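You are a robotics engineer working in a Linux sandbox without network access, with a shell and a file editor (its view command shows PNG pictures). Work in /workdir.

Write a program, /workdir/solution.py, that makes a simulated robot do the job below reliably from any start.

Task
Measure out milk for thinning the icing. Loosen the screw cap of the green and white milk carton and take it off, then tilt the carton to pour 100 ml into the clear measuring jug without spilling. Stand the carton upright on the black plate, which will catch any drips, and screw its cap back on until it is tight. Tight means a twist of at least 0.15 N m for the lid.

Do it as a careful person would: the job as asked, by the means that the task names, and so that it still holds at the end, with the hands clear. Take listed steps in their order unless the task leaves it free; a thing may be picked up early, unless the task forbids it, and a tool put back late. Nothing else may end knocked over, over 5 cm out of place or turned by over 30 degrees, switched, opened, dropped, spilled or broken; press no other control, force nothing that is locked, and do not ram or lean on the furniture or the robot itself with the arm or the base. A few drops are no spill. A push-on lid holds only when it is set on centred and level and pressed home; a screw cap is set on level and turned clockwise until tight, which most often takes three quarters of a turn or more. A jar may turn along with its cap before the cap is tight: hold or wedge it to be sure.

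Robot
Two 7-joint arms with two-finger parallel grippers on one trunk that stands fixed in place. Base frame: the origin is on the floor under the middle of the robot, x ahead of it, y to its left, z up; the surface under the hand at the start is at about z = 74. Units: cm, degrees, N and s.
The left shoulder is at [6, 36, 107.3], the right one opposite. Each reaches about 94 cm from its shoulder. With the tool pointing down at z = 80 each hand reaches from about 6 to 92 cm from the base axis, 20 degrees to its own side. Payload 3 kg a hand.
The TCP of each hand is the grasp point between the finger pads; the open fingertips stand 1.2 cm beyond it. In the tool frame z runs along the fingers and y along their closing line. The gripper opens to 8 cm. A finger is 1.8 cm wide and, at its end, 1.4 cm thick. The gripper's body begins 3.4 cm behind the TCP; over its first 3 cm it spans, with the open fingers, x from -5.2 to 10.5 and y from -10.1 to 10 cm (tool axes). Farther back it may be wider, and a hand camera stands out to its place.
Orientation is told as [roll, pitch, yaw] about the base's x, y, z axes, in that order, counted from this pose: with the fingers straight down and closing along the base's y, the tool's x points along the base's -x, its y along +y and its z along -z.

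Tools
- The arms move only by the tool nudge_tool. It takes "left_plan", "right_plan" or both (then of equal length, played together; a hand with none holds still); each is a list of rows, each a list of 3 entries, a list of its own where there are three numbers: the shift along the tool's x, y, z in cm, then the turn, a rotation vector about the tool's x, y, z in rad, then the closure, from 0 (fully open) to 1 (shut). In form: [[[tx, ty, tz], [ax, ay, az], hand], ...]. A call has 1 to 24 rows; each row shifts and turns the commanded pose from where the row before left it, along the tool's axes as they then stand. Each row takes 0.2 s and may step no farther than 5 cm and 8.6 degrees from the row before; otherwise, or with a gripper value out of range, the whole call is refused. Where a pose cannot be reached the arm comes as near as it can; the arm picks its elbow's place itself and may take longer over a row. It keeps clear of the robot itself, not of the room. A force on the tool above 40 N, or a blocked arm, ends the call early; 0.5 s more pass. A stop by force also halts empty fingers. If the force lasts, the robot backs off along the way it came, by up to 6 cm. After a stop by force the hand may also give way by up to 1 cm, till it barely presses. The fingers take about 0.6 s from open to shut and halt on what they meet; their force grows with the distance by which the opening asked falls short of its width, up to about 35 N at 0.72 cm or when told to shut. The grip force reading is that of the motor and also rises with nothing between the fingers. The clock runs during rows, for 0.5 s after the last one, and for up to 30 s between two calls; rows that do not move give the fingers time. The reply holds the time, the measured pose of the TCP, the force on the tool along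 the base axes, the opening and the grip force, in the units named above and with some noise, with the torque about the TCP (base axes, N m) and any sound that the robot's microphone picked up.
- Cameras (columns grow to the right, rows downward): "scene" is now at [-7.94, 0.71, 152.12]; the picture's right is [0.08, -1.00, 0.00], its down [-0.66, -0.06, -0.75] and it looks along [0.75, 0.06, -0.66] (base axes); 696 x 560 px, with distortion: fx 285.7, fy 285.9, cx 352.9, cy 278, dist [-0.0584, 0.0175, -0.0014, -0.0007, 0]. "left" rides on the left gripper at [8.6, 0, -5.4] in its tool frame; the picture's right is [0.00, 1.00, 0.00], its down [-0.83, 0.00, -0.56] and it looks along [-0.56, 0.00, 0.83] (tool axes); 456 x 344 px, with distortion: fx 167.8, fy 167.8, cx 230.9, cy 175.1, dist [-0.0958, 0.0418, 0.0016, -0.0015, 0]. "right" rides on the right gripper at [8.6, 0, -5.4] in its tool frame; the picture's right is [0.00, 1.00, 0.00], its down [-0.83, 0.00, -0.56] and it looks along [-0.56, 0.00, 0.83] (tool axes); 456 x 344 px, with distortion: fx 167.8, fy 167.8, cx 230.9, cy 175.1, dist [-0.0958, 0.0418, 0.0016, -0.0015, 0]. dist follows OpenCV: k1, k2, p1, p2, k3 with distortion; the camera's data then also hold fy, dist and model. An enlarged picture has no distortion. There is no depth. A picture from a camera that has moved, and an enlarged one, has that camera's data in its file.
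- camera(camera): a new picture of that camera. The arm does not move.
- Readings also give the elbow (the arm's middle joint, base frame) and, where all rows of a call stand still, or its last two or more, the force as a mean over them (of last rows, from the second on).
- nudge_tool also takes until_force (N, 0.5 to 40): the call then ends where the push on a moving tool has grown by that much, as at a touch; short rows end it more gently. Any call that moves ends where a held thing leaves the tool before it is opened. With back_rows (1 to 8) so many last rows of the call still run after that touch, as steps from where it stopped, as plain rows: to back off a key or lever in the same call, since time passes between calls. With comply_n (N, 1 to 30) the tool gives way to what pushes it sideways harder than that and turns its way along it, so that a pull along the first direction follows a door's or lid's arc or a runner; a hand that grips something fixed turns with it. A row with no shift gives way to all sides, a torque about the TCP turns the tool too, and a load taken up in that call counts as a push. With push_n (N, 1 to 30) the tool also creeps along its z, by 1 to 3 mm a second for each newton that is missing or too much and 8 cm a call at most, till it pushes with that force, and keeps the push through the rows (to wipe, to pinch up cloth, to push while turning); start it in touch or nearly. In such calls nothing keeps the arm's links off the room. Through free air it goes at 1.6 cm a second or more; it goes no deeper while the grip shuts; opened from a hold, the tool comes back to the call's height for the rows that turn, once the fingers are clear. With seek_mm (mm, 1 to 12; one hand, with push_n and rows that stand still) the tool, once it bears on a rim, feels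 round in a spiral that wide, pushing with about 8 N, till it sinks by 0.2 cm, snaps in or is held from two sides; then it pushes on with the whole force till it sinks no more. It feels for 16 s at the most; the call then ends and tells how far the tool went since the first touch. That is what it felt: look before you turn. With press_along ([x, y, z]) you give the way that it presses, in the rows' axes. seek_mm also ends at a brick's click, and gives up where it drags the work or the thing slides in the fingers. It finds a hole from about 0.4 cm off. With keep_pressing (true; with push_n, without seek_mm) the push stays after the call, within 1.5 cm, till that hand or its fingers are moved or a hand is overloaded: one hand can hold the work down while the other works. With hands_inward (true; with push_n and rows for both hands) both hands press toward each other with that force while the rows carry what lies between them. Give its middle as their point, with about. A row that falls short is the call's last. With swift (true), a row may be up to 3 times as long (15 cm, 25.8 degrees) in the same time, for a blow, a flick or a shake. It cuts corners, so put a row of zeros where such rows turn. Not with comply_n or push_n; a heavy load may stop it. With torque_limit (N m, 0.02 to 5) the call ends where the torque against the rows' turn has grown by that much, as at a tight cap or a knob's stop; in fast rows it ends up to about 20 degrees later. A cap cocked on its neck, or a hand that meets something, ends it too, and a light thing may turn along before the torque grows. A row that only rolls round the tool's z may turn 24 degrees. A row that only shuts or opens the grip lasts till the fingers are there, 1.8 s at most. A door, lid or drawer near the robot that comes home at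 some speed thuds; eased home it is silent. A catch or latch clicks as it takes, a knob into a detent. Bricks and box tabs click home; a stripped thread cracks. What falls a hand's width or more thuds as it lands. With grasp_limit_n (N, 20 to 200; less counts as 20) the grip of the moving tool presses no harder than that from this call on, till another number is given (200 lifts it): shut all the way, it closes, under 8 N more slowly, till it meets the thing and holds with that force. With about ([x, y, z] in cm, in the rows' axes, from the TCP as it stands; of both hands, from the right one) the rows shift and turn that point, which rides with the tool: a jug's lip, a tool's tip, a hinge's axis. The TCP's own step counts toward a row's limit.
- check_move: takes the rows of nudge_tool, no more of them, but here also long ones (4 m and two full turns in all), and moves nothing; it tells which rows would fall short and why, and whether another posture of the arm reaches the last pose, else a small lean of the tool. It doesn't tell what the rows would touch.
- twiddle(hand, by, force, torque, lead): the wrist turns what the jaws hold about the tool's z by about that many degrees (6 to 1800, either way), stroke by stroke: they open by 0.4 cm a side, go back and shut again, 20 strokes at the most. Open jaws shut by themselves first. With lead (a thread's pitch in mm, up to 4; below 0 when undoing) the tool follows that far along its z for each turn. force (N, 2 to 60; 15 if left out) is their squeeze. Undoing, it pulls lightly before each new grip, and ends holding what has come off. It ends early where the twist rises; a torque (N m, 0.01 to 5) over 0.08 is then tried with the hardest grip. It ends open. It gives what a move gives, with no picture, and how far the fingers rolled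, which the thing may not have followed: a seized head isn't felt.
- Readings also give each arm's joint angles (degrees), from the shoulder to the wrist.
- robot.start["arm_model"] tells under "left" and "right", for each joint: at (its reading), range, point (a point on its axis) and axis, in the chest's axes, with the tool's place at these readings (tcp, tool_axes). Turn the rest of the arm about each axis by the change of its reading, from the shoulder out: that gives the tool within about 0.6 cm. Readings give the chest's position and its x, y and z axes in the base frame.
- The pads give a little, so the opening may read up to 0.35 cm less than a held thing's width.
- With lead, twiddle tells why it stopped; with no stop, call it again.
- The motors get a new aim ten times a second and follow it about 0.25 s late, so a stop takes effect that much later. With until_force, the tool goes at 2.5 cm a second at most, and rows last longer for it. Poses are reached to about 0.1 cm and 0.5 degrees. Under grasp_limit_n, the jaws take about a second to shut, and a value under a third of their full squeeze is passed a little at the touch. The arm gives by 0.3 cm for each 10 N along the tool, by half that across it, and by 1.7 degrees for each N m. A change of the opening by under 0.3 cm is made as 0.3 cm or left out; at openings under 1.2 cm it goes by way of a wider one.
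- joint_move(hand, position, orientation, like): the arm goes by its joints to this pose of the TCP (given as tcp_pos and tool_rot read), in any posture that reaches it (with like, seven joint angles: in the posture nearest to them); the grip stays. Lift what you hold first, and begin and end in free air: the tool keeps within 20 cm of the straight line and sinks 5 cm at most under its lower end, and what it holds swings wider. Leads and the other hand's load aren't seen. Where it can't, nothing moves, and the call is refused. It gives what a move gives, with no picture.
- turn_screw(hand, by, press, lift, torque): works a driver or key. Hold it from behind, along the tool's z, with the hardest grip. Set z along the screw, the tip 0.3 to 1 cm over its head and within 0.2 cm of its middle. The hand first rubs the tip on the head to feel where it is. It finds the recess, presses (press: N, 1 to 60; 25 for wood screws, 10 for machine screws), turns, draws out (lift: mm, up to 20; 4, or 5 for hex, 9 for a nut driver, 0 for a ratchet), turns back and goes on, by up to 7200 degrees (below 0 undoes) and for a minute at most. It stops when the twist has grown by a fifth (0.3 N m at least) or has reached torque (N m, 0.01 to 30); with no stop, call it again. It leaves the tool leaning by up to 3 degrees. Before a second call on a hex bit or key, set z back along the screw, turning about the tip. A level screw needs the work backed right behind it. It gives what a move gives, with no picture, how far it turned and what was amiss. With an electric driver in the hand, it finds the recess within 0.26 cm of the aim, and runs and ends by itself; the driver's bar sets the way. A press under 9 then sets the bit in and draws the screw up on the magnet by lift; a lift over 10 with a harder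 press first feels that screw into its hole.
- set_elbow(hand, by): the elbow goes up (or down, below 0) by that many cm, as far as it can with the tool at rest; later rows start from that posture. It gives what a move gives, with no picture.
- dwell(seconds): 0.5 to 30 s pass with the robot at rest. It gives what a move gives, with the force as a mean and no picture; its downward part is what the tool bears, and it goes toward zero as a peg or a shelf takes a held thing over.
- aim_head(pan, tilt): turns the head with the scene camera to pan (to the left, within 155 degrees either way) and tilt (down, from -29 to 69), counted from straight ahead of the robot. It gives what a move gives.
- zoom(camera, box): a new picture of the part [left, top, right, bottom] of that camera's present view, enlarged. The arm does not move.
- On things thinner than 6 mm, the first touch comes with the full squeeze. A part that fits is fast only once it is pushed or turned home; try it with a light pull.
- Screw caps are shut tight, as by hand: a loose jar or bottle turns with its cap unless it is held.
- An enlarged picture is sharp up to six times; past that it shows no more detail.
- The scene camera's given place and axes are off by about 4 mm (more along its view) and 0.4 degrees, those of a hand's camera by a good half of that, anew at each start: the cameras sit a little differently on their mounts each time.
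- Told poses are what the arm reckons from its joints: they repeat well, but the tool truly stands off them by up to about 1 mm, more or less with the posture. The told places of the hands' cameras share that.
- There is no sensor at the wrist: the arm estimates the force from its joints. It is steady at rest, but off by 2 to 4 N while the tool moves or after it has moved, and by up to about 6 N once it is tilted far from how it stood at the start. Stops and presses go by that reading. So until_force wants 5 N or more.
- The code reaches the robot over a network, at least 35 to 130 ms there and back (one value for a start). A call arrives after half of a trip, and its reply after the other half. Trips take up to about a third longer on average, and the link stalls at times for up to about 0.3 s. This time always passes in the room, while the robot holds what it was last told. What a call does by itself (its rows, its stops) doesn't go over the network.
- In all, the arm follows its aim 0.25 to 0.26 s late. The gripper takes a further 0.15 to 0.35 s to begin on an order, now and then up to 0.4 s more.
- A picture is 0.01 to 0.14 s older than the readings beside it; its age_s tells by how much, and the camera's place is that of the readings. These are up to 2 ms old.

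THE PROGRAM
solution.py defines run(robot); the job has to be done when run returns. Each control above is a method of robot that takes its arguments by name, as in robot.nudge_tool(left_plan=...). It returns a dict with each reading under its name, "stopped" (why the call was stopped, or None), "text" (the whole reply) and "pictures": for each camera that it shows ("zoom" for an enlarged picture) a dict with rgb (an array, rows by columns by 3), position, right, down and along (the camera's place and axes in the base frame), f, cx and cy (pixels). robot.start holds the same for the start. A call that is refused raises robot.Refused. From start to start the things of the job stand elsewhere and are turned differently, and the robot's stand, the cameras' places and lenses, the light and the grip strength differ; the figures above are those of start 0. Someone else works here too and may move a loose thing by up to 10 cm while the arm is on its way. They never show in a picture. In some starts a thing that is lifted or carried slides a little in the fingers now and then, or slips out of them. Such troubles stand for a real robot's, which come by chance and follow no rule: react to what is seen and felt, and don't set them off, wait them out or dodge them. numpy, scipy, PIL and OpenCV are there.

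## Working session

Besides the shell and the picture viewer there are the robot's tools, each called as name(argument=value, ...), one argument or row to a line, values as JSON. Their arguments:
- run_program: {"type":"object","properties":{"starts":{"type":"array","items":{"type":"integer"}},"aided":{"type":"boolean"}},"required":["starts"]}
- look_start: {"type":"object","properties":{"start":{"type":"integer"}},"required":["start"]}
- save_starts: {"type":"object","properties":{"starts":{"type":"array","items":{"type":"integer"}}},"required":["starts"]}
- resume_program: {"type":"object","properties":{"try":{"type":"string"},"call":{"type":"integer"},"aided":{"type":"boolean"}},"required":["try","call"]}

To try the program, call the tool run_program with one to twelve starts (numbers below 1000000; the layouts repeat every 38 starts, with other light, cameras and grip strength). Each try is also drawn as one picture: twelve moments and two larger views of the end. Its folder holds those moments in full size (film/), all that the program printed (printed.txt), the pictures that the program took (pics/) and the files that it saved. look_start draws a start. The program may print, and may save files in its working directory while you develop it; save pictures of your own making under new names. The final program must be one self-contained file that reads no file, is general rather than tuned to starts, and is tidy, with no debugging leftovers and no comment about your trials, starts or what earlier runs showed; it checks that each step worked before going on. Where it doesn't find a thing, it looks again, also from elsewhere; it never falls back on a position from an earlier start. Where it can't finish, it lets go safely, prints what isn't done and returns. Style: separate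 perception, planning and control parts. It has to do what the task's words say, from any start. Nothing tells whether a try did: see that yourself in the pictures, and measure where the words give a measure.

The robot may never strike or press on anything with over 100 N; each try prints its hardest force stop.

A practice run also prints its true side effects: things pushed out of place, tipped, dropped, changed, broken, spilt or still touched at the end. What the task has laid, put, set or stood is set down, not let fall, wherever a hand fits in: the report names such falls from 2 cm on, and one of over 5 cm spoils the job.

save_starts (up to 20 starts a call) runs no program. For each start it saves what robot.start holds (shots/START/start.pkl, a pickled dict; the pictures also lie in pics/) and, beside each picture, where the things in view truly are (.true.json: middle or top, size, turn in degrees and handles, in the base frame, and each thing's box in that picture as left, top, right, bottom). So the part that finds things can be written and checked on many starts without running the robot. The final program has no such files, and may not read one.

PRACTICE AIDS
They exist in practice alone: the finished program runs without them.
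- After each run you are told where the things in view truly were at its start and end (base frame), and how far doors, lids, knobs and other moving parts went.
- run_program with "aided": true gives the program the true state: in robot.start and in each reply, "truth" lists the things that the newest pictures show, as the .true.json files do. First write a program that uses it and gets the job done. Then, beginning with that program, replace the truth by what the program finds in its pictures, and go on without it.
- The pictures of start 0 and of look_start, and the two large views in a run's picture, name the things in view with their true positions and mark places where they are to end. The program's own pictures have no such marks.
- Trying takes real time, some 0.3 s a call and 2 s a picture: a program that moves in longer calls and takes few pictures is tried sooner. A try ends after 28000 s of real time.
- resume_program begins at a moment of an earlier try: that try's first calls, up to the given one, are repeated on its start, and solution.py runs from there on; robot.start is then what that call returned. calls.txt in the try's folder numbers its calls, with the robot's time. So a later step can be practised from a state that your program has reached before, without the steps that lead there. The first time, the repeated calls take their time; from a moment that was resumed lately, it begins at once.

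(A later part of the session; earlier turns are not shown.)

```bash
cd /workdir; sed -n 260,530p src/c_plan.py
```

```text
        self.parked_joints = self.left.solve(LEFT_PARK, (-20, -25, 0, 130, 0, 75, -20), 40)
        self.parked = self.left.shape(self.parked_joints)

    def comfort(self, postures, gap):
        """Room to the joint limits and to the things, each counted up to what is ample."""
        return min(min(self.right.freedom(joints) for joints in postures), 20.0) / 8 + min(gap, 3.0)

    def left_bearing(self, spot):
        return heading_of(spot - self.left.shoulder)

    def left_reaches(self, spots):
        return np.linalg.norm((spots - self.left.shoulder)[..., :2], axis=-1) < LEFT_REACH

    def across(self, start, goal):
        """The left hand's way to a pose over the things: high as far as the arm reaches there, then slanting."""
        if start[2, 3] < goal[2, 3] + 5:
            return [raised_to(start, goal[2, 3]), goal]
        out = (place_of(goal) - self.left.shoulder)[:2]
        turning = self.left.shoulder[:2] + out * min(1.0, HIGH_REACH / np.linalg.norm(out))
        return [pose(at_height(turning, start[2, 3]), goal[:3, :3]), goal]

    def over_cap(self, foot):
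        """The left arm's posture over the cap of a carton at foot; None if it can't work there."""
        bearing, joints = self.left_bearing(foot), None
        for height in (CAP_TOP + LOOK_GAP, CAP_TOP):
            seed = (-bearing, 20, 0, 90, 0, 60, -45) if joints is None else joints
            joints = self.left.solve(pose(foot + height * Z, down_hand(bearing - 45)), seed, 40)
            if joints is None or self.left.freedom(joints) < 3:
                return None
        return joints

    def arms_apart(self, foot, right_joints):
        left_joints = self.over_cap(foot)
        if left_joints is None:
            return -np.inf
        return gap_between(self.left.shape(left_joints), self.right.shape(right_joints))

    def grasps(self, carton, things, height):
        """The side grasps of the standing carton that can be made, the best first."""
        bearing, found = heading_of(carton.foot - self.right.shoulder), []
        for heading in carton.yaw + np.arange(0, 360, 90):
            aside = wrap(heading - bearing)
            if abs(aside) > 135:
                continue
            goal, back = (grasp_pose(carton.foot, heading, height, b) for b in (0.0, STAND_OFF))
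            bent = 180 - max(30, abs(aside))
            for swivel, wrist in itertools.product((-50, -30, -10, 15), (-bent, bent, 0)):
                holding = self.right.solve(goal, (bearing - 0.7 * swivel, 40, swivel, 120, wrist, 60, 0), 40)
                postures = None if holding is None else self.right.follow(holding, [back, raised_to(back, READY_Z)])
                if postures is None:
                    continue
                balls = self.right.sweep(postures, fine=True)
                gap = gap_to(things, balls)
                apart = gap_between(self.right.sweep(postures[::3]), self.parked)
                if gap >= SAFE_GAP and headroom(balls) > 2.5 and apart >= ARM_GAP:
                    merit = self.comfort(postures, gap) - abs(swivel + 20) / 60
                    found.append(Grasp(wrap(heading), height, postures[-1], holding, merit))
        return sorted(found, key=lambda grasp: -grasp.merit)

    def transfer(self, joints, hold, goal, things):
        """The lowest clear way to take the upright carton to the hand's pose goal: route, postures, gap."""
        start = self.right.forward(joints)[0]
        needed, best = min(SAFE_GAP - 0.2, gap_to(things, self.right.shape(joints, hold, True)) - 0.5), None
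        for under, drawn_in in itertools.product((CARRY_GAP, JUG_HEIGHT + 3.0), (0.0, 8.0, -8.0, 16.0, 24.0)):
            ends = [shifted(end, max(0.0, TABLE + under - place_of(end @ hold)[2]) * Z) for end in (start, goal)]
            middle = blend(*ends, 0.5)
            middle = shifted(middle, drawn_in * towards(heading_of(self.right.shoulder - place_of(middle))))
            route = [ends[0], middle, ends[1], goal]
            postures = self.right.follow(joints, route)
            if postures is None and drawn_in == 0:
                break
            gap = -np.inf if postures is None else gap_to(things, self.right.sweep(postures[1:], hold, fine=True))
            if gap >= SAFE_GAP + 0.5:
                return route, postures, gap
            if gap >= needed:
                needed, best = gap + 0.2, (route, postures, gap)
        return best

    def pours(self, joints, hold, jug):
        """The ways to bring the carton beside the jug and tilt it there, the best first."""
        bearing, found = heading_of(jug.foot - self.right.shoulder), []
        for side, heading in itertools.product((1, -1), bearing + np.arange(-110, -10, 8)):
            track = PourTrack.around(jug, heading, side, hold)
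            if track is None:
                continue
            tilts = [track.pose_at(jug, hold, tilt) for tilt in np.arange(0, 96, 5)]
            way = self.transfer(joints, hold, shifted(tilts[0], WAIT_GAP * towards(heading + 90 * side)), [jug])
            postures = way and self.right.follow(way[1][-1], tilts)
            if not postures:
                continue
            gap = gap_to([jug], self.right.sweep(postures, hold, fine=True))
            if gap >= SAFE_GAP - 0.2:
                merit = self.comfort(way[1] + postures, 2 * gap) - len(way[1]) / 30 - track.detour
                tilting = [q for q in postures if self.right.forward(q)[0][2, 0] < np.cos(np.radians(GAUGE_TILT - 1))]
                found.append(Pour(track, way[0], way[1][-1], tilting, merit))
        return sorted(found, key=lambda pour: -pour.merit)

    def left_way(self, left_joints, route, right_balls):
        """How far the left arm stays from the right one along a route, and from its joint limits."""
        postures = self.left.follow(left_joints, route)
        if postures is None:
            return -np.inf, 0.0
        apart = gap_between(self.left.sweep(postures[:0:-2]), right_balls)
        return apart, min(self.left.freedom(joints) for joints in postures)

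    def gauge_route(self, left_joints, jug, plate, pour, hold):
        """The left hand's way to a place from where it sees the jug's base while milk may flow."""
        waiting = self.right.shape(pour.waiting, hold)
        moving = np.vstack([waiting, self.right.sweep(pour.tilting[::3], hold)])
        skin = self.right.sweep(pour.tilting[::2], hold, fine=True)
        skin = skin[skin[:, 2] - skin[:, 3] < TABLE + GAUGE_HEIGHT + 2]
        level, best = jug.foot + 2.2 * Z, (-np.inf, None)
        for direction, distance in itertools.product(np.arange(50, 150, 8), (38.0, 44.0, 50.0)):
            eye = jug.foot + distance * towards(direction) + GAUGE_HEIGHT * Z
            seen = ring(level, JUG_FOOT_RADIUS, heading_of(eye - level) + np.array([90, 135, 180, 225, 270]))
            sight = (seen + np.linspace(0, 0.8, 17)[:, None, None] * (eye - seen)).reshape(-1, 3)
            view = gap_between(np.c_[sight, np.zeros(len(sight))], skin)
            low_sight = np.linspace(ring(jug.foot, JUG_FOOT_RADIUS, heading_of(eye - level)), eye, 20)
            if eye[0] < 30 or view < 1.0 or plate.distance(low_sight).min() < 0.3:
                continue
            goal = viewing_pose(eye, level)
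            route = [raised_to(goal, READY_Z), goal]
            apart, freedom = self.left_way(left_joints, route, moving)
            if apart >= ARM_GAP:
                merit = min(view, 2.5) + min(apart, 8) / 3 + min(freedom, 20) / 8 - distance / 8
                best = max(best, (merit, route), key=lambda option: option[0])
        return best[1]

    def pour_with_gauge(self, joints, hold, jug, plate):
        """The best pour whose level the left camera can read, and the left hand's way for that."""
        for pour in self.pours(joints, hold, jug)[:8]:
            route = self.gauge_route(self.parked_joints, jug, plate, pour, hold)
            if route is not None:
                return pour, route
        return None, None

    def lookouts(self, left_joints, targets, right_balls):
        """Ways for the left hand to high places from where it sees the targets, the best first."""
        centre, found = targets.mean(0), []
        inward = heading_of(self.left.shoulder - centre)
        start = self.left.forward(left_joints)[0]
        for distance, aside in itertools.product((14.0, 26.0, 38.0, 50.0, 62.0), (-70, -45, -20, 0, 25)):
            eye = at_height(centre, LOOKOUT_Z) + distance * towards(inward + aside)
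            route = [raised_to(start, max(start[2, 3], READY_Z)), viewing_pose(eye, centre, 12.0)]
            apart, freedom = self.left_way(left_joints, route, right_balls)
            if apart >= ARM_GAP:
                seen = 1 - hidden(eye, targets, right_balls).mean()
                found.append((10 * seen - distance / 12 + min(apart, 8) / 5 + min(freedom, 20) / 10, route))
        return [route for _, route in sorted(found, key=lambda option: -option[0])]

    def set_downs(self, joints, hold, foot, things, asides):
        """The ways to stand the held carton at foot and withdraw the hand, the best first."""
        bearing, found = heading_of(foot - self.right.shoulder), []
        for heading in bearing + asides:
            goal = standing_pose(foot, heading, hold)
            way = self.transfer(joints, hold, goal, things)
            back = shifted(goal, -STAND_OFF * towards(heading))
            leaving = way and self.right.follow(way[1][-1], [back, raised_to(back, READY_Z)])
            if not leaving:
                continue
            balls = self.right.sweep(leaving, fine=True)
            gap = gap_to(things, balls)
            if gap >= SAFE_GAP and headroom(balls) > 2.5:
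                merit = self.comfort(way[1] + leaving, min(gap, way[2])) - abs(wrap(heading - bearing + 40)) / 60
                found.append(Carry(heading, way[0], way[1], merit))
        return sorted(found, key=lambda way: -way.merit)

    def onto_plate(self, joints, hold, plate, jug):
        """The way to stand the carton on the plate, as near its middle as the arms reach."""
        inward = towards(heading_of(self.right.shoulder - plate.foot))
        for offset in (0.0, 1.2, 1.8, 2.4, 3.0):
            foot = plate.foot + offset * inward + PLATE_FLOOR * Z
            for way in self.set_downs(joints, hold, foot, [jug], np.r_[-100:-30:8, -28:-4:4]):
                if self.arms_apart(foot, way.postures[-1]) >= ARM_GAP:
                    return way
        return None

    def onto_free_spot(self, joints, hold, jug, plate, room, needs):
        """The way to stand the carton on bare table nearby, from where the job can go on."""
        now = place_of(self.right.forward(joints)[0] @ hold)
        spots = np.array([(x, y, TABLE) for x in np.arange(44, 72, 1.5) for y in np.arange(-24, 22, 1.5)])
        spots = spots[(room(spots) > 5.2) & (jug.distance(spots + 8 * Z) > 10)]
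        spots = spots[self.left_reaches(spots)]
        costs = np.linalg.norm(spots - now, axis=1) - 2 * np.minimum(jug.distance(spots + 8 * Z), 14)
        for spot in spread(spots, costs, 3.5)[:16]:
            for way in self.set_downs(joints, hold, spot, [jug, plate], np.r_[-70:-10:10, 20:110:10]):
                if self.final_grasp(Carton(spot, way.heading), jug, plate, *needs) is not None:
                    return way
        return None

    def final_grasp(self, carton, jug, plate, to_pour, to_plate):
        """A low grasp for the rest of the job: with the wrist turned over, as pouring needs,
        and room for the left hand at the cap."""
        hold, best = hold_at(GRIP_HEIGHT), (-np.inf, None)
        grasps = [grasp for grasp in self.grasps(carton, [jug, plate], GRIP_HEIGHT)
                  if grasp.holding[4] < -20 and self.arms_apart(carton.foot, grasp.holding) >= ARM_GAP]
        for grasp in grasps[:4]:
            if not to_pour:
                if not to_plate or self.onto_plate(grasp.holding, hold, plate, jug) is not None:
                    return grasp
                continue
            pour = self.pour_with_gauge(grasp.holding, hold, jug, plate)[0]
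            if pour is not None and self.onto_plate(pour.waiting, hold, plate, jug) is not None:
                best = max(best, (pour.merit + grasp.merit / 2, grasp), key=lambda option: option[0])
                if pour.track.detour == 0:
                    break
        return best[1]

    def any_grasp(self, carton, jug, plate):
        """A grasp that does for shifting the carton."""
        for height in (GRIP_HEIGHT, HIGH_GRIP):
            for grasp in self.grasps(carton, [jug, plate], height):
                return grasp
        return None

    def down_to(self, left_joints, cap, things, right_balls):
        """The left hand's way, over the things and straight down, to its grasp of a cap lying at
        that place; None if there is none from which the camera sees the cap."""
        start, best = self.left.forward(left_joints)[0], (-np.inf, None)
        for yaw in self.left_bearing(cap) + np.arange(-120, 121, 30):
            goal = pose(cap + PICK_HEIGHT * Z, down_hand(yaw))
            sight = np.linspace(cap + Z, carry(goal, CAMERA_PLACE) + LOOK_GAP * Z, 8)
            if min(thing.distance(np.vstack([carry(goal, HAND_POINTS), sight])).min() for thing in things) < 2 * SAFE_GAP:
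                continue
            route = [*self.across(start, raised_to(goal, CROSS_Z)), goal]
            postures = self.left.follow(left_joints, route)
            if postures is not None:
                apart = gap_between(self.left.sweep(postures[:0:-2]), right_balls)
                gap = gap_to(things, self.left.sweep(postures[:0:-2], fine=True))
                if apart >= ARM_GAP and gap >= SAFE_GAP:
                    merit = min(apart, 8) / 4 + min(gap, 4) + min(self.left.freedom(postures[-1]), 30) / 10 - len(postures) / 10
                    best = max(best, (merit, route), key=lambda option: option[0])
        return best[1]

    def reaches_after(self, way, hold, cap, jug):
        """Whether the left hand gets at the cap once the carton has gone that way and is still held."""
        stood = Carton(place_of(way.route[-1] @ hold), way.heading)
        balls = self.right.shape(way.postures[-1]) + (0, 0, 0, 1.5)       # its posture will differ a little
        return self.down_to(self.parked_joints, cap, [stood, jug], balls) is not None

    def to_cap_spot(self, left_joints, right_joints, carton, jug, room, later):
        """The left hand's way to stand the cap on bare table, if it can be at a spot that later(spot) accepts."""
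        spots = np.array([(x, y, TABLE) for x in np.arange(44, 82, 1.0) for y in np.arange(-20, 35, 1.0)])
        spots = spots[(room(spots) > 2.9) & (carton.distance(spots + Z) > 4.5) & (jug.distance(spots + 8 * Z) > 9)]
        spots = spots[self.left_reaches(spots)]
        costs = np.linalg.norm(spots - self.left.shoulder, axis=1) / 8 - spots[:, 1] / 8 - np.minimum(room(spots), 5)
        first = None
        for spot in spread(spots + CAP_HEIGHT / 2 * Z, costs, 3.0)[:40]:
            if first is None or later(spot):
                route = self.down_to(left_joints, spot, [carton, jug], self.right.shape(right_joints))
                if route and later(spot):
                    return route
                first = first or route
        return first

    def swing_gap(self, start, end, things):
        """How far the right arm stays from the things when it goes by its joints."""
        return gap_to(things, self.right.sweep(np.linspace(start, end, 12)))

    def in_the_way(self, left_joints, way, hold):
        """Whether the left arm, where it is, would be near the right one as that carries the carton."""
        return gap_between(self.left.shape(left_joints), self.right.sweep(way.postures, hold)) < 2 * ARM_GAP

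    def parking_gap(self, left_joints, right_balls):
        """How far the left arm stays from the right one when it parks by its joints."""
        return gap_between(self.left.sweep(np.linspace(left_joints, self.parked_joints, 12)), right_balls)
```

```bash
cd /workdir; sed -n 1,400p src/d_act.py
```

```text
# ===================================================================== CONTROL
FREE_AIR = (4.0, 7.0)       # cm and degrees for each row of 0.2 s
CAREFUL = (2.0, 4.0)
CREEP = (0.8, 2.0)
FEEL = (0.15, 1.0)
MAX_SLIDE = 1.3             # a carton that has slid farther in the fingers is gripped anew
GRIP_DEPTH = {GRIP_HEIGHT: 0.2, HIGH_GRIP: -0.4}    # the palm presses on the carton low down, but would tip it higher up
NEAR_LOOK = 6.0             # the right hand's last look at the carton is from this far
CAP_TORQUE = 0.3            # N m, twice what counts as tight
THREAD_PITCH = 3.0          # mm
CAP_CLOSURE = 0.38          # leaves the left fingers about a centimetre from either side of the cap
LOST_HOLD = "left the tool"         # in the reason for a stop; the left arm then goes on without the cap


class Slipped(Exception):
    """The carton no longer sits in the fingers as the plan needs it."""


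class Rig:
    """The robot's controls, in terms of poses in the base frame."""

    def __init__(self, robot):
        self.robot, self.state = robot, dict(robot.start)
        self.closure = {"left": 0.0, "right": 0.0}
        self.cameras = {name: View(picture) for name, picture in robot.start["pictures"].items()}
        self.mounts = {hand: np.linalg.inv(self.tool(hand)) @ pose(self.cameras[hand].eye, self.cameras[hand].axes)
                       for hand in self.closure}
        self.offsets = {hand: camera_offset(self.cameras[hand], self.tool(hand)) for hand in self.closure}

    def call(self, name, **arguments):
        reply = getattr(self.robot, name)(**arguments)
        self.state.update(reply)
        return reply

    def tool(self, hand):
        rotation = Rotation.from_euler("xyz", self.state[hand + "_tool_rot"], degrees=True).as_matrix()
        return pose(self.state[hand + "_tcp_pos"], rotation @ FINGERS_DOWN)

    def joints(self, hand):
        return np.array(self.state[hand + "_joint angles"], float)

    def opening(self, hand):
        return float(self.state[hand + "_opening"])

    def play(self, hand, poses, **options):
        """One call with a row for each pose; tells why it stopped early, if it did."""
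        last, rows = self.tool(hand), []
        for goal in poses:
            step = np.linalg.inv(last) @ goal
            rows.append([place_of(step).tolist(), rotation_vector(step[:3, :3]).tolist(), self.closure[hand]])
            last = goal
        stop = self.call("nudge_tool", **{hand + "_plan": rows}, **options)["stopped"]
        if hand == "left" and LOST_HOLD in (stop or ""):
            nearest = np.argmin([sum(separation(self.tool(hand), goal)) for goal in poses])
            return self.play(hand, poses[nearest:], **options)
        return stop

    def legs(self, hand, route, pace, rows=20):
        """The route cut into calls of evenly long rows, each eased in and out."""
        knots, marks = [self.tool(hand), *route], [0.0]
        for start, end in zip(knots, knots[1:]):
            distance, angle = separation(start, end)
            marks.append(marks[-1] + max(distance / pace[0], angle / pace[1], 1e-3))
        bounds = np.linspace(0, marks[-1], 1 + int(np.ceil(marks[-1] / rows)))
        for begin, end in zip(bounds, bounds[1:]):
            count = int(np.ceil(end - begin))
            speeds = np.r_[0.3, 0.7, np.ones(count - 2), 0.7, 0.3] if count > 2 else np.r_[0.5, np.ones(count - 1), 0.5]
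            places = np.interp(begin + (end - begin) * np.cumsum(speeds) / speeds.sum(), marks, np.arange(len(knots)))
            spans = np.minimum(places.astype(int), len(route) - 1)
            yield [blend(knots[i], knots[i + 1], place - i) for i, place in zip(spans, places)]

    def travel(self, hand, route, pace=FREE_AIR, **options):
        """Moves through the poses; tells why it stopped early, if it did."""
        for leg in self.legs(hand, route, pace):
            stop = self.play(hand, leg, **options)
            if stop:
                return stop
            distance, angle = separation(self.tool(hand), leg[-1])
            if distance > 0.8 or angle > 3:
                return f"it fell {distance:.1f} cm and {angle:.0f} degrees short"
        return None

    def move(self, hand, route, pace=FREE_AIR):
        stop = self.travel(hand, route, pace)
        if stop:
            raise Trouble(f"the {hand} arm did not get through: {stop}")

    def grip(self, hand, closure):
        self.closure[hand] = closure
        self.call("nudge_tool", **{hand + "_plan": [[[0, 0, 0], [0, 0, 0], closure]] * 3})
        return self.opening(hand)

    def swing(self, hand, goal, posture):
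        """Goes by the joints, from high up; where the robot finds no way, it asks again from a little nearer."""
        for _ in range(5):
            try:
                stop = self.call("joint_move", hand=hand, position=place_of(goal).tolist(), like=np.asarray(posture).tolist(),
                                 orientation=roll_pitch_yaw(goal[:3, :3] @ FINGERS_DOWN))["stopped"]
            except self.robot.Refused as refusal:
                stop, start = str(refusal), self.tool(hand)
                self.travel(hand, [shifted(start, at_height(place_of(goal) - place_of(start), 9.0) / 3)])
                continue
            if not stop:
                return
            if LOST_HOLD not in stop:
                break
        raise Trouble(f"the {hand} arm did not get through: {stop}")

    def wait(self, seconds):
        self.call("dwell", seconds=seconds)

    def view_of(self, camera, picture, blocked):
        view = View(picture, blocked)
        if camera in self.offsets:
            view.eye += self.tool(camera)[:3, :3] @ self.offsets[camera]
        return view

    def picture(self, camera, blocked=None):
        self.cameras[camera] = self.view_of(camera, self.call("camera", camera=camera)["pictures"][camera], blocked)
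        return self.cameras[camera]

    def close_up(self, camera, points, blocked=None):
        """An enlarged picture of the part of the view that holds the points."""
        view = copy.copy(self.cameras[camera])
        if camera in self.mounts:
            mount = self.tool(camera) @ self.mounts[camera]
            view.eye, view.axes = place_of(mount), mount[:3, :3]
        pixels = np.clip(view.project(points), 0, view.size)
        half = view.size * np.clip((np.ptp(pixels, axis=0) / view.size).max(), 1 / 6, 1) / 2
        middle = np.clip((pixels.min(0) + pixels.max(0)) / 2, half, view.size - half)
        box = [int(round(edge)) for edge in (*(middle - half), *(middle + half))]
        return self.view_of(camera, self.call("zoom", camera=camera, box=box)["pictures"]["zoom"], blocked)


def around(centre, radius, low, high):
    """Points that span an upright cylinder."""
    return np.vstack([ring(centre + height * Z, radius, np.arange(0, 360, 30)) for height in (low, high)])


class Job:
    def __init__(self, robot):
        self.rig, self.planner = Rig(robot), Planner(robot.start)
        self.carton = self.jug = self.plate = self.bare = None
        self.hold = self.watch = None       # while the right hand has the carton
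        self.misses = 0                     # approaches in a row that did not find the carton's face
        self.track, self.tilt = None, 0.0   # while the carton is tilted
        self.onset = GAUGE_TILT             # the greatest tilt so far
        self.gauge, self.poured = None, 0.0
        self.doubted = None                 # the jug as the last try at pouring had it
        self.cap = None                     # the cap's pose while it is known to lie on the table
        self.not_caps = []                  # places where a close look found no cap
        self.to_do = {self.uncap: "take the cap off", self.pour: "pour 100 ml",
                      self.stand_on_plate: "stand the carton on the plate", self.recap: "screw the cap on tight"}

    def run(self):
        self.survey()
        for step in list(self.to_do):
            self.persist(step)
        for _ in range(3):
            self.back_off()
            if self.stands_on_plate():
                return
            self.to_do[self.stand_on_plate] = "stand the carton on the plate"
            self.persist(self.stand_on_plate)
        raise Trouble("the carton does not stay on the plate")

    def persist(self, step):
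        """Tries a step, each time with the carton in the right hand, till it tells that it has worked."""
        for _ in range(8):
            try:
                if self.hold is None:
                    self.take_carton()
                if step():
                    del self.to_do[step]
                    return
            except Slipped:
                self.let_go()
        raise Trouble("several attempts failed")

    # ---------------------------------------------------------------- looking
    def right_balls(self):
        return self.planner.right.shape(self.rig.joints("right"), self.hold)

    def obstacles(self, camera):
        """Balls for all that may stand between a camera and the table."""
        balls = [self.planner.left.shape(self.rig.joints("left"))] if camera != "left" else []
        balls += [self.right_balls()] if camera != "right" else []
        if camera != "scene":
            side = self.rig.opening(camera) / 2 + 0.7
            fingers = np.array([(0, y, z) for y in (-side, side) for z in (0.4, -1.2, -2.8)])
            balls.append(np.c_[carry(self.rig.tool(camera), fingers), np.full(len(fingers), 1.7)])
        return np.vstack(balls)

    def close_up(self, camera, points):
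        return self.rig.close_up(camera, points, self.obstacles(camera))

    def ground(self, place):
        """The height of what a thing at that place stands on."""
        on_plate = np.linalg.norm(place[:2] - self.plate.foot[:2]) < PLATE_RADIUS - 1
        return TABLE + PLATE_FLOOR * on_plate

    def room(self, places):
        """How much free table lies round each of the places."""
        gaps = [self.bare(places), self.jug.distance(places + 8 * Z), self.plate.distance(places + Z)]
        if self.cap is not None:
            gaps.append(np.linalg.norm(places - place_of(self.cap), axis=1) - 3 * CAP_RADIUS)
        return np.min(gaps, axis=0)

    def survey(self):
        """Finds the carton, the jug and the plate, looking from other places if need be."""
        self.rig.call("aim_head", pan=-8.0, tilt=45.0)
        for shift in ((0, 0, 0), (9, 5, 4), (-4, -8, 6)):
            for hand, goal in SURVEY_POSES.items():
                self.rise(hand)
                self.rig.move(hand, [shifted(goal, shift)])
            self.rig.picture("scene")
            views = [self.close_up("scene", WORK_CORNERS)]
            views += [self.rig.picture(hand, self.obstacles(hand)) for hand in SURVEY_POSES]
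            carton = find_carton(views)
            if carton is None:
                continue
            for view in views:
                view.blocked = np.vstack([view.blocked, carton.balls()])
            plate, jug = find_plate(views), find_jug(views)
            if plate is None or jug is None:
                continue
            details = [self.close_up(camera, around(jug.foot, HANDLE_REACH + 2, 0, JUG_HEIGHT))
                       for camera in ("scene", "left", "right")]
            for view in details:
                view.blocked = np.vstack([view.blocked, carton.balls()])
            jug = fit_jug(details, jug)
            if jug is not None:
                for view in views:
                    view.blocked = np.vstack([view.blocked, jug.balls()])
                self.jug, self.plate, self.bare = jug, plate, bare_table(views, carton, plate)
                self.carton = Carton(at_height(carton.foot, self.ground(carton.foot)), carton.yaw)
                return
        raise Trouble("the carton, the jug and the plate were not all found")

    def look_again(self, thing, radius, height, find, fit, doubt):
        """The jug or the plate, as the scene camera has it or else the left one from above; the same
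        object if it is found within doubt of where it was."""
        outline, round_it = around(thing.foot, radius, 0, height), around(thing.foot, radius + 12, 0, height)
        found = find([self.close_up("scene", round_it)], thing.foot)
        if found is not None and np.linalg.norm(found.foot - thing.foot) < doubt + 0.6:
            return thing
        for attempt in range(4):
            self.park_left()
            routes = self.planner.lookouts(self.rig.joints("left"), outline, self.right_balls())
            if attempt >= len(routes):
                break
            self.rig.move("left", routes[attempt])
            found = find([self.close_up("left", round_it)], thing.foot)
            if found is not None:
                outline = around(found.foot, radius + 2, 0, height)
                found = fit([self.close_up(camera, outline) for camera in ("left", "scene")], found)
            if found is not None:
                return thing if np.linalg.norm(found.foot - thing.foot) < doubt else found
        return None

    def look_at_jug(self):
        return self.look_again(self.jug, HANDLE_REACH, JUG_HEIGHT, find_jug, fit_jug, 1.2)

    def look_at_plate(self):
        return self.look_again(self.plate, PLATE_RADIUS, PLATE_RIM, find_plate, fit_plate, 1.8)

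    def rise(self, hand):
        start = self.rig.tool(hand)
        if start[2, 3] < READY_Z - 0.5:
            stop = self.rig.travel(hand, [raised_to(start, READY_Z)])
            if self.rig.tool(hand)[2, 3] < CROSS_Z:
                raise Trouble(f"the {hand} hand did not get clear: {stop}")

    def park_left(self):
        """Out of the way, and in the posture that the plans start from."""
        rig, planner = self.rig, self.planner
        if np.abs(rig.joints("left") - planner.parked_joints).max() < 10:
            return
        self.rise("left")
        if planner.parking_gap(rig.joints("left"), self.right_balls()) < ARM_GAP:
            start = rig.tool("left")
            rig.move("left", [pose(place_of(blend(start, LEFT_PARK, 0.5)), start[:3, :3])])
        rig.swing("left", LEFT_PARK, planner.parked_joints)

    def unwind_left(self):
        """Turns the left hand about its fingers to the middle of its last joint's range."""
        start, by = self.rig.tool("left"), -20.0 - self.rig.joints("left")[6]
        if abs(by) > 45:
            self.rig.move("left", [start @ pose(np.zeros(3), turn(Z, -by * part)) for part in (0.5, 1)])

    # ------------------------------------------------------------- the carton
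    def needs(self):
        return [step in self.to_do for step in (self.pour, self.stand_on_plate)]

    def take_carton(self):
        """Ends with a low grasp of the standing carton from which the rest of the job can be done."""
        self.park_left()
        for _ in range(10):
            final = self.planner.final_grasp(self.carton, self.jug, self.plate, *self.needs())
            grasp = final or self.planner.any_grasp(self.carton, self.jug, self.plate)
            if grasp is None:
                raise Trouble("no grasp of the carton is in reach")
            if self.grasp_carton(grasp):
                if final or not any(self.needs()):
                    return
                self.shift_carton()
        raise Trouble("the carton could not be gripped")

    def grasp_carton(self, grasp):
        """False, with the hand up and clear, if the carton wasn't where the plan had it."""
        rig, planned, heading = self.rig, self.carton, grasp.heading
        ready = raised_to(grasp_pose(planned.foot, heading, grasp.height, STAND_OFF), READY_Z)
        if np.abs(rig.joints("right") - grasp.ready).max() > 12:
            clear = self.planner.swing_gap(rig.joints("right"), grasp.ready, [planned, self.jug]) > 4
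            if not clear:
                rig.move("right", [shifted(rig.tool("right"), 8 * Z)])
            rig.swing("right", ready if clear else shifted(ready, 10 * Z), grasp.ready)
        for z in (READY_Z, planned.foot[2] + CAP_TOP + LOOK_GAP):
            rig.move("right", [raised_to(grasp_pose(self.carton.foot, heading, grasp.height, STAND_OFF), z)])
            seen = self.look_at_carton()
            heading = grasp.heading + wrap(self.carton.yaw - grasp.heading, 90)
            if not seen or np.linalg.norm(self.carton.foot - planned.foot) > 1.2 or abs(heading - grasp.heading) > 6:
                self.rise("right")
                return False
        rig.move("right", [raised_to(grasp_pose(self.carton.foot, heading, grasp.height, STAND_OFF), z)])
        return self.close_in(heading, grasp.height, ((STAND_OFF, CAREFUL), (NEAR_LOOK, CREEP)))

    def close_in(self, heading, height, stages):
        """Grips the carton after a look at its face from each stand-off; else backs off and gives False."""
        rig, foot = self.rig, self.carton.foot
        for back, pace in stages:
            stop = rig.travel("right", [grasp_pose(foot, heading, height, back)], pace)
            foot = None if stop else fit_face(rig.picture("right"), foot, heading, max(0.5, 0.8 - 0.15 * self.misses))
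            if foot is None:
                self.misses += 1
                return self.back_off()
        foot = foot + GRIP_DEPTH[height] * towards(heading)
        self.carton, self.misses = Carton(foot, heading), 0
        route = [grasp_pose(foot, heading, height, back), grasp_pose(foot, heading, height, 1.0)]
        if rig.travel("right", route, CREEP, until_force=8.0):
            return self.back_off()
        rig.travel("right", [grasp_pose(foot, heading, height)], (0.25, 1.0), until_force=10.0)
        if abs(rig.grip("right", 1.0) - 2 * CARTON_HALF) > 0.35:
            return self.back_off()
        self.hold = hold_at(height)
        self.watch = SlideWatch(rig.picture("right"), rig.tool("right"), self.hold)
        return True

    def look_at_carton(self):
        """From above, with the right camera; if it isn't in view there, by a new survey, and gives False."""
        rig = self.rig
        found = find_carton([rig.picture("right", self.obstacles("right"))], self.carton.foot)
        if found is not None:
            found = Carton(at_height(found.foot, self.ground(found.foot)), found.yaw)
            found = fit_carton([self.close_up("right", around(found.foot, 6.5, CARTON_TOP, CAP_TOP))], found)
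        if found is None:
            self.clear_right()
            self.survey()
            self.park_left()
            return False
        self.carton = found
        return True

    def clear_right(self):
        """Takes the empty right hand up and out of the way."""
        self.rig.move("right", [raised_to(self.rig.tool("right"), READY_Z + 6)])
        self.rig.swing("right", SURVEY_POSES["right"], (0, -20, 0, 125, 0, 80, 0))

    def back_off(self):
        """Opens the right hand and takes it back and up, away from the standing carton."""
        rig = self.rig
        self.park_left()
        rig.grip("right", 0.0)
        self.hold = self.watch = None
        tool = rig.tool("right")
        ahead = towards(heading_of(tool[:3, 2]))
        back = np.clip(STAND_OFF - (self.carton.foot - place_of(tool)) @ ahead, 0, STAND_OFF)
        clear = shifted(tool, -back * ahead)
        rig.move("right", [clear], CREEP)
        rig.move("right", [pose(at_height(place_of(clear), READY_Z), level_hand(heading_of(ahead)))])
        return False

    def check_hold(self, strict=True):
        """Measures how the carton sits in the fingers now."""
        rig = self.rig
        if abs(rig.opening("right") - 2 * CARTON_HALF) > 0.6:
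            foot = place_of(rig.tool("right") @ self.hold)
            self.carton = Carton(at_height(foot, self.ground(foot)), self.carton.yaw)
            self.hold = self.watch = None
            raise Slipped
        slide = self.watch and self.watch.slide(rig.picture("right"), rig.tool("right"))
        if slide is not None:
            self.hold = shifted(self.watch.hold, -slide * X)
        elif self.watch and self.track is None:       # it may have slid till it bears
            foot = place_of(rig.tool("right") @ self.hold)
            self.hold, self.watch = shifted(self.hold, -np.clip(foot[2] - self.ground(foot), 0, 6) * X), None
        if strict and (slide is None or slide > MAX_SLIDE):
            raise Slipped

    def carry_along(self, route, strict=True):
```

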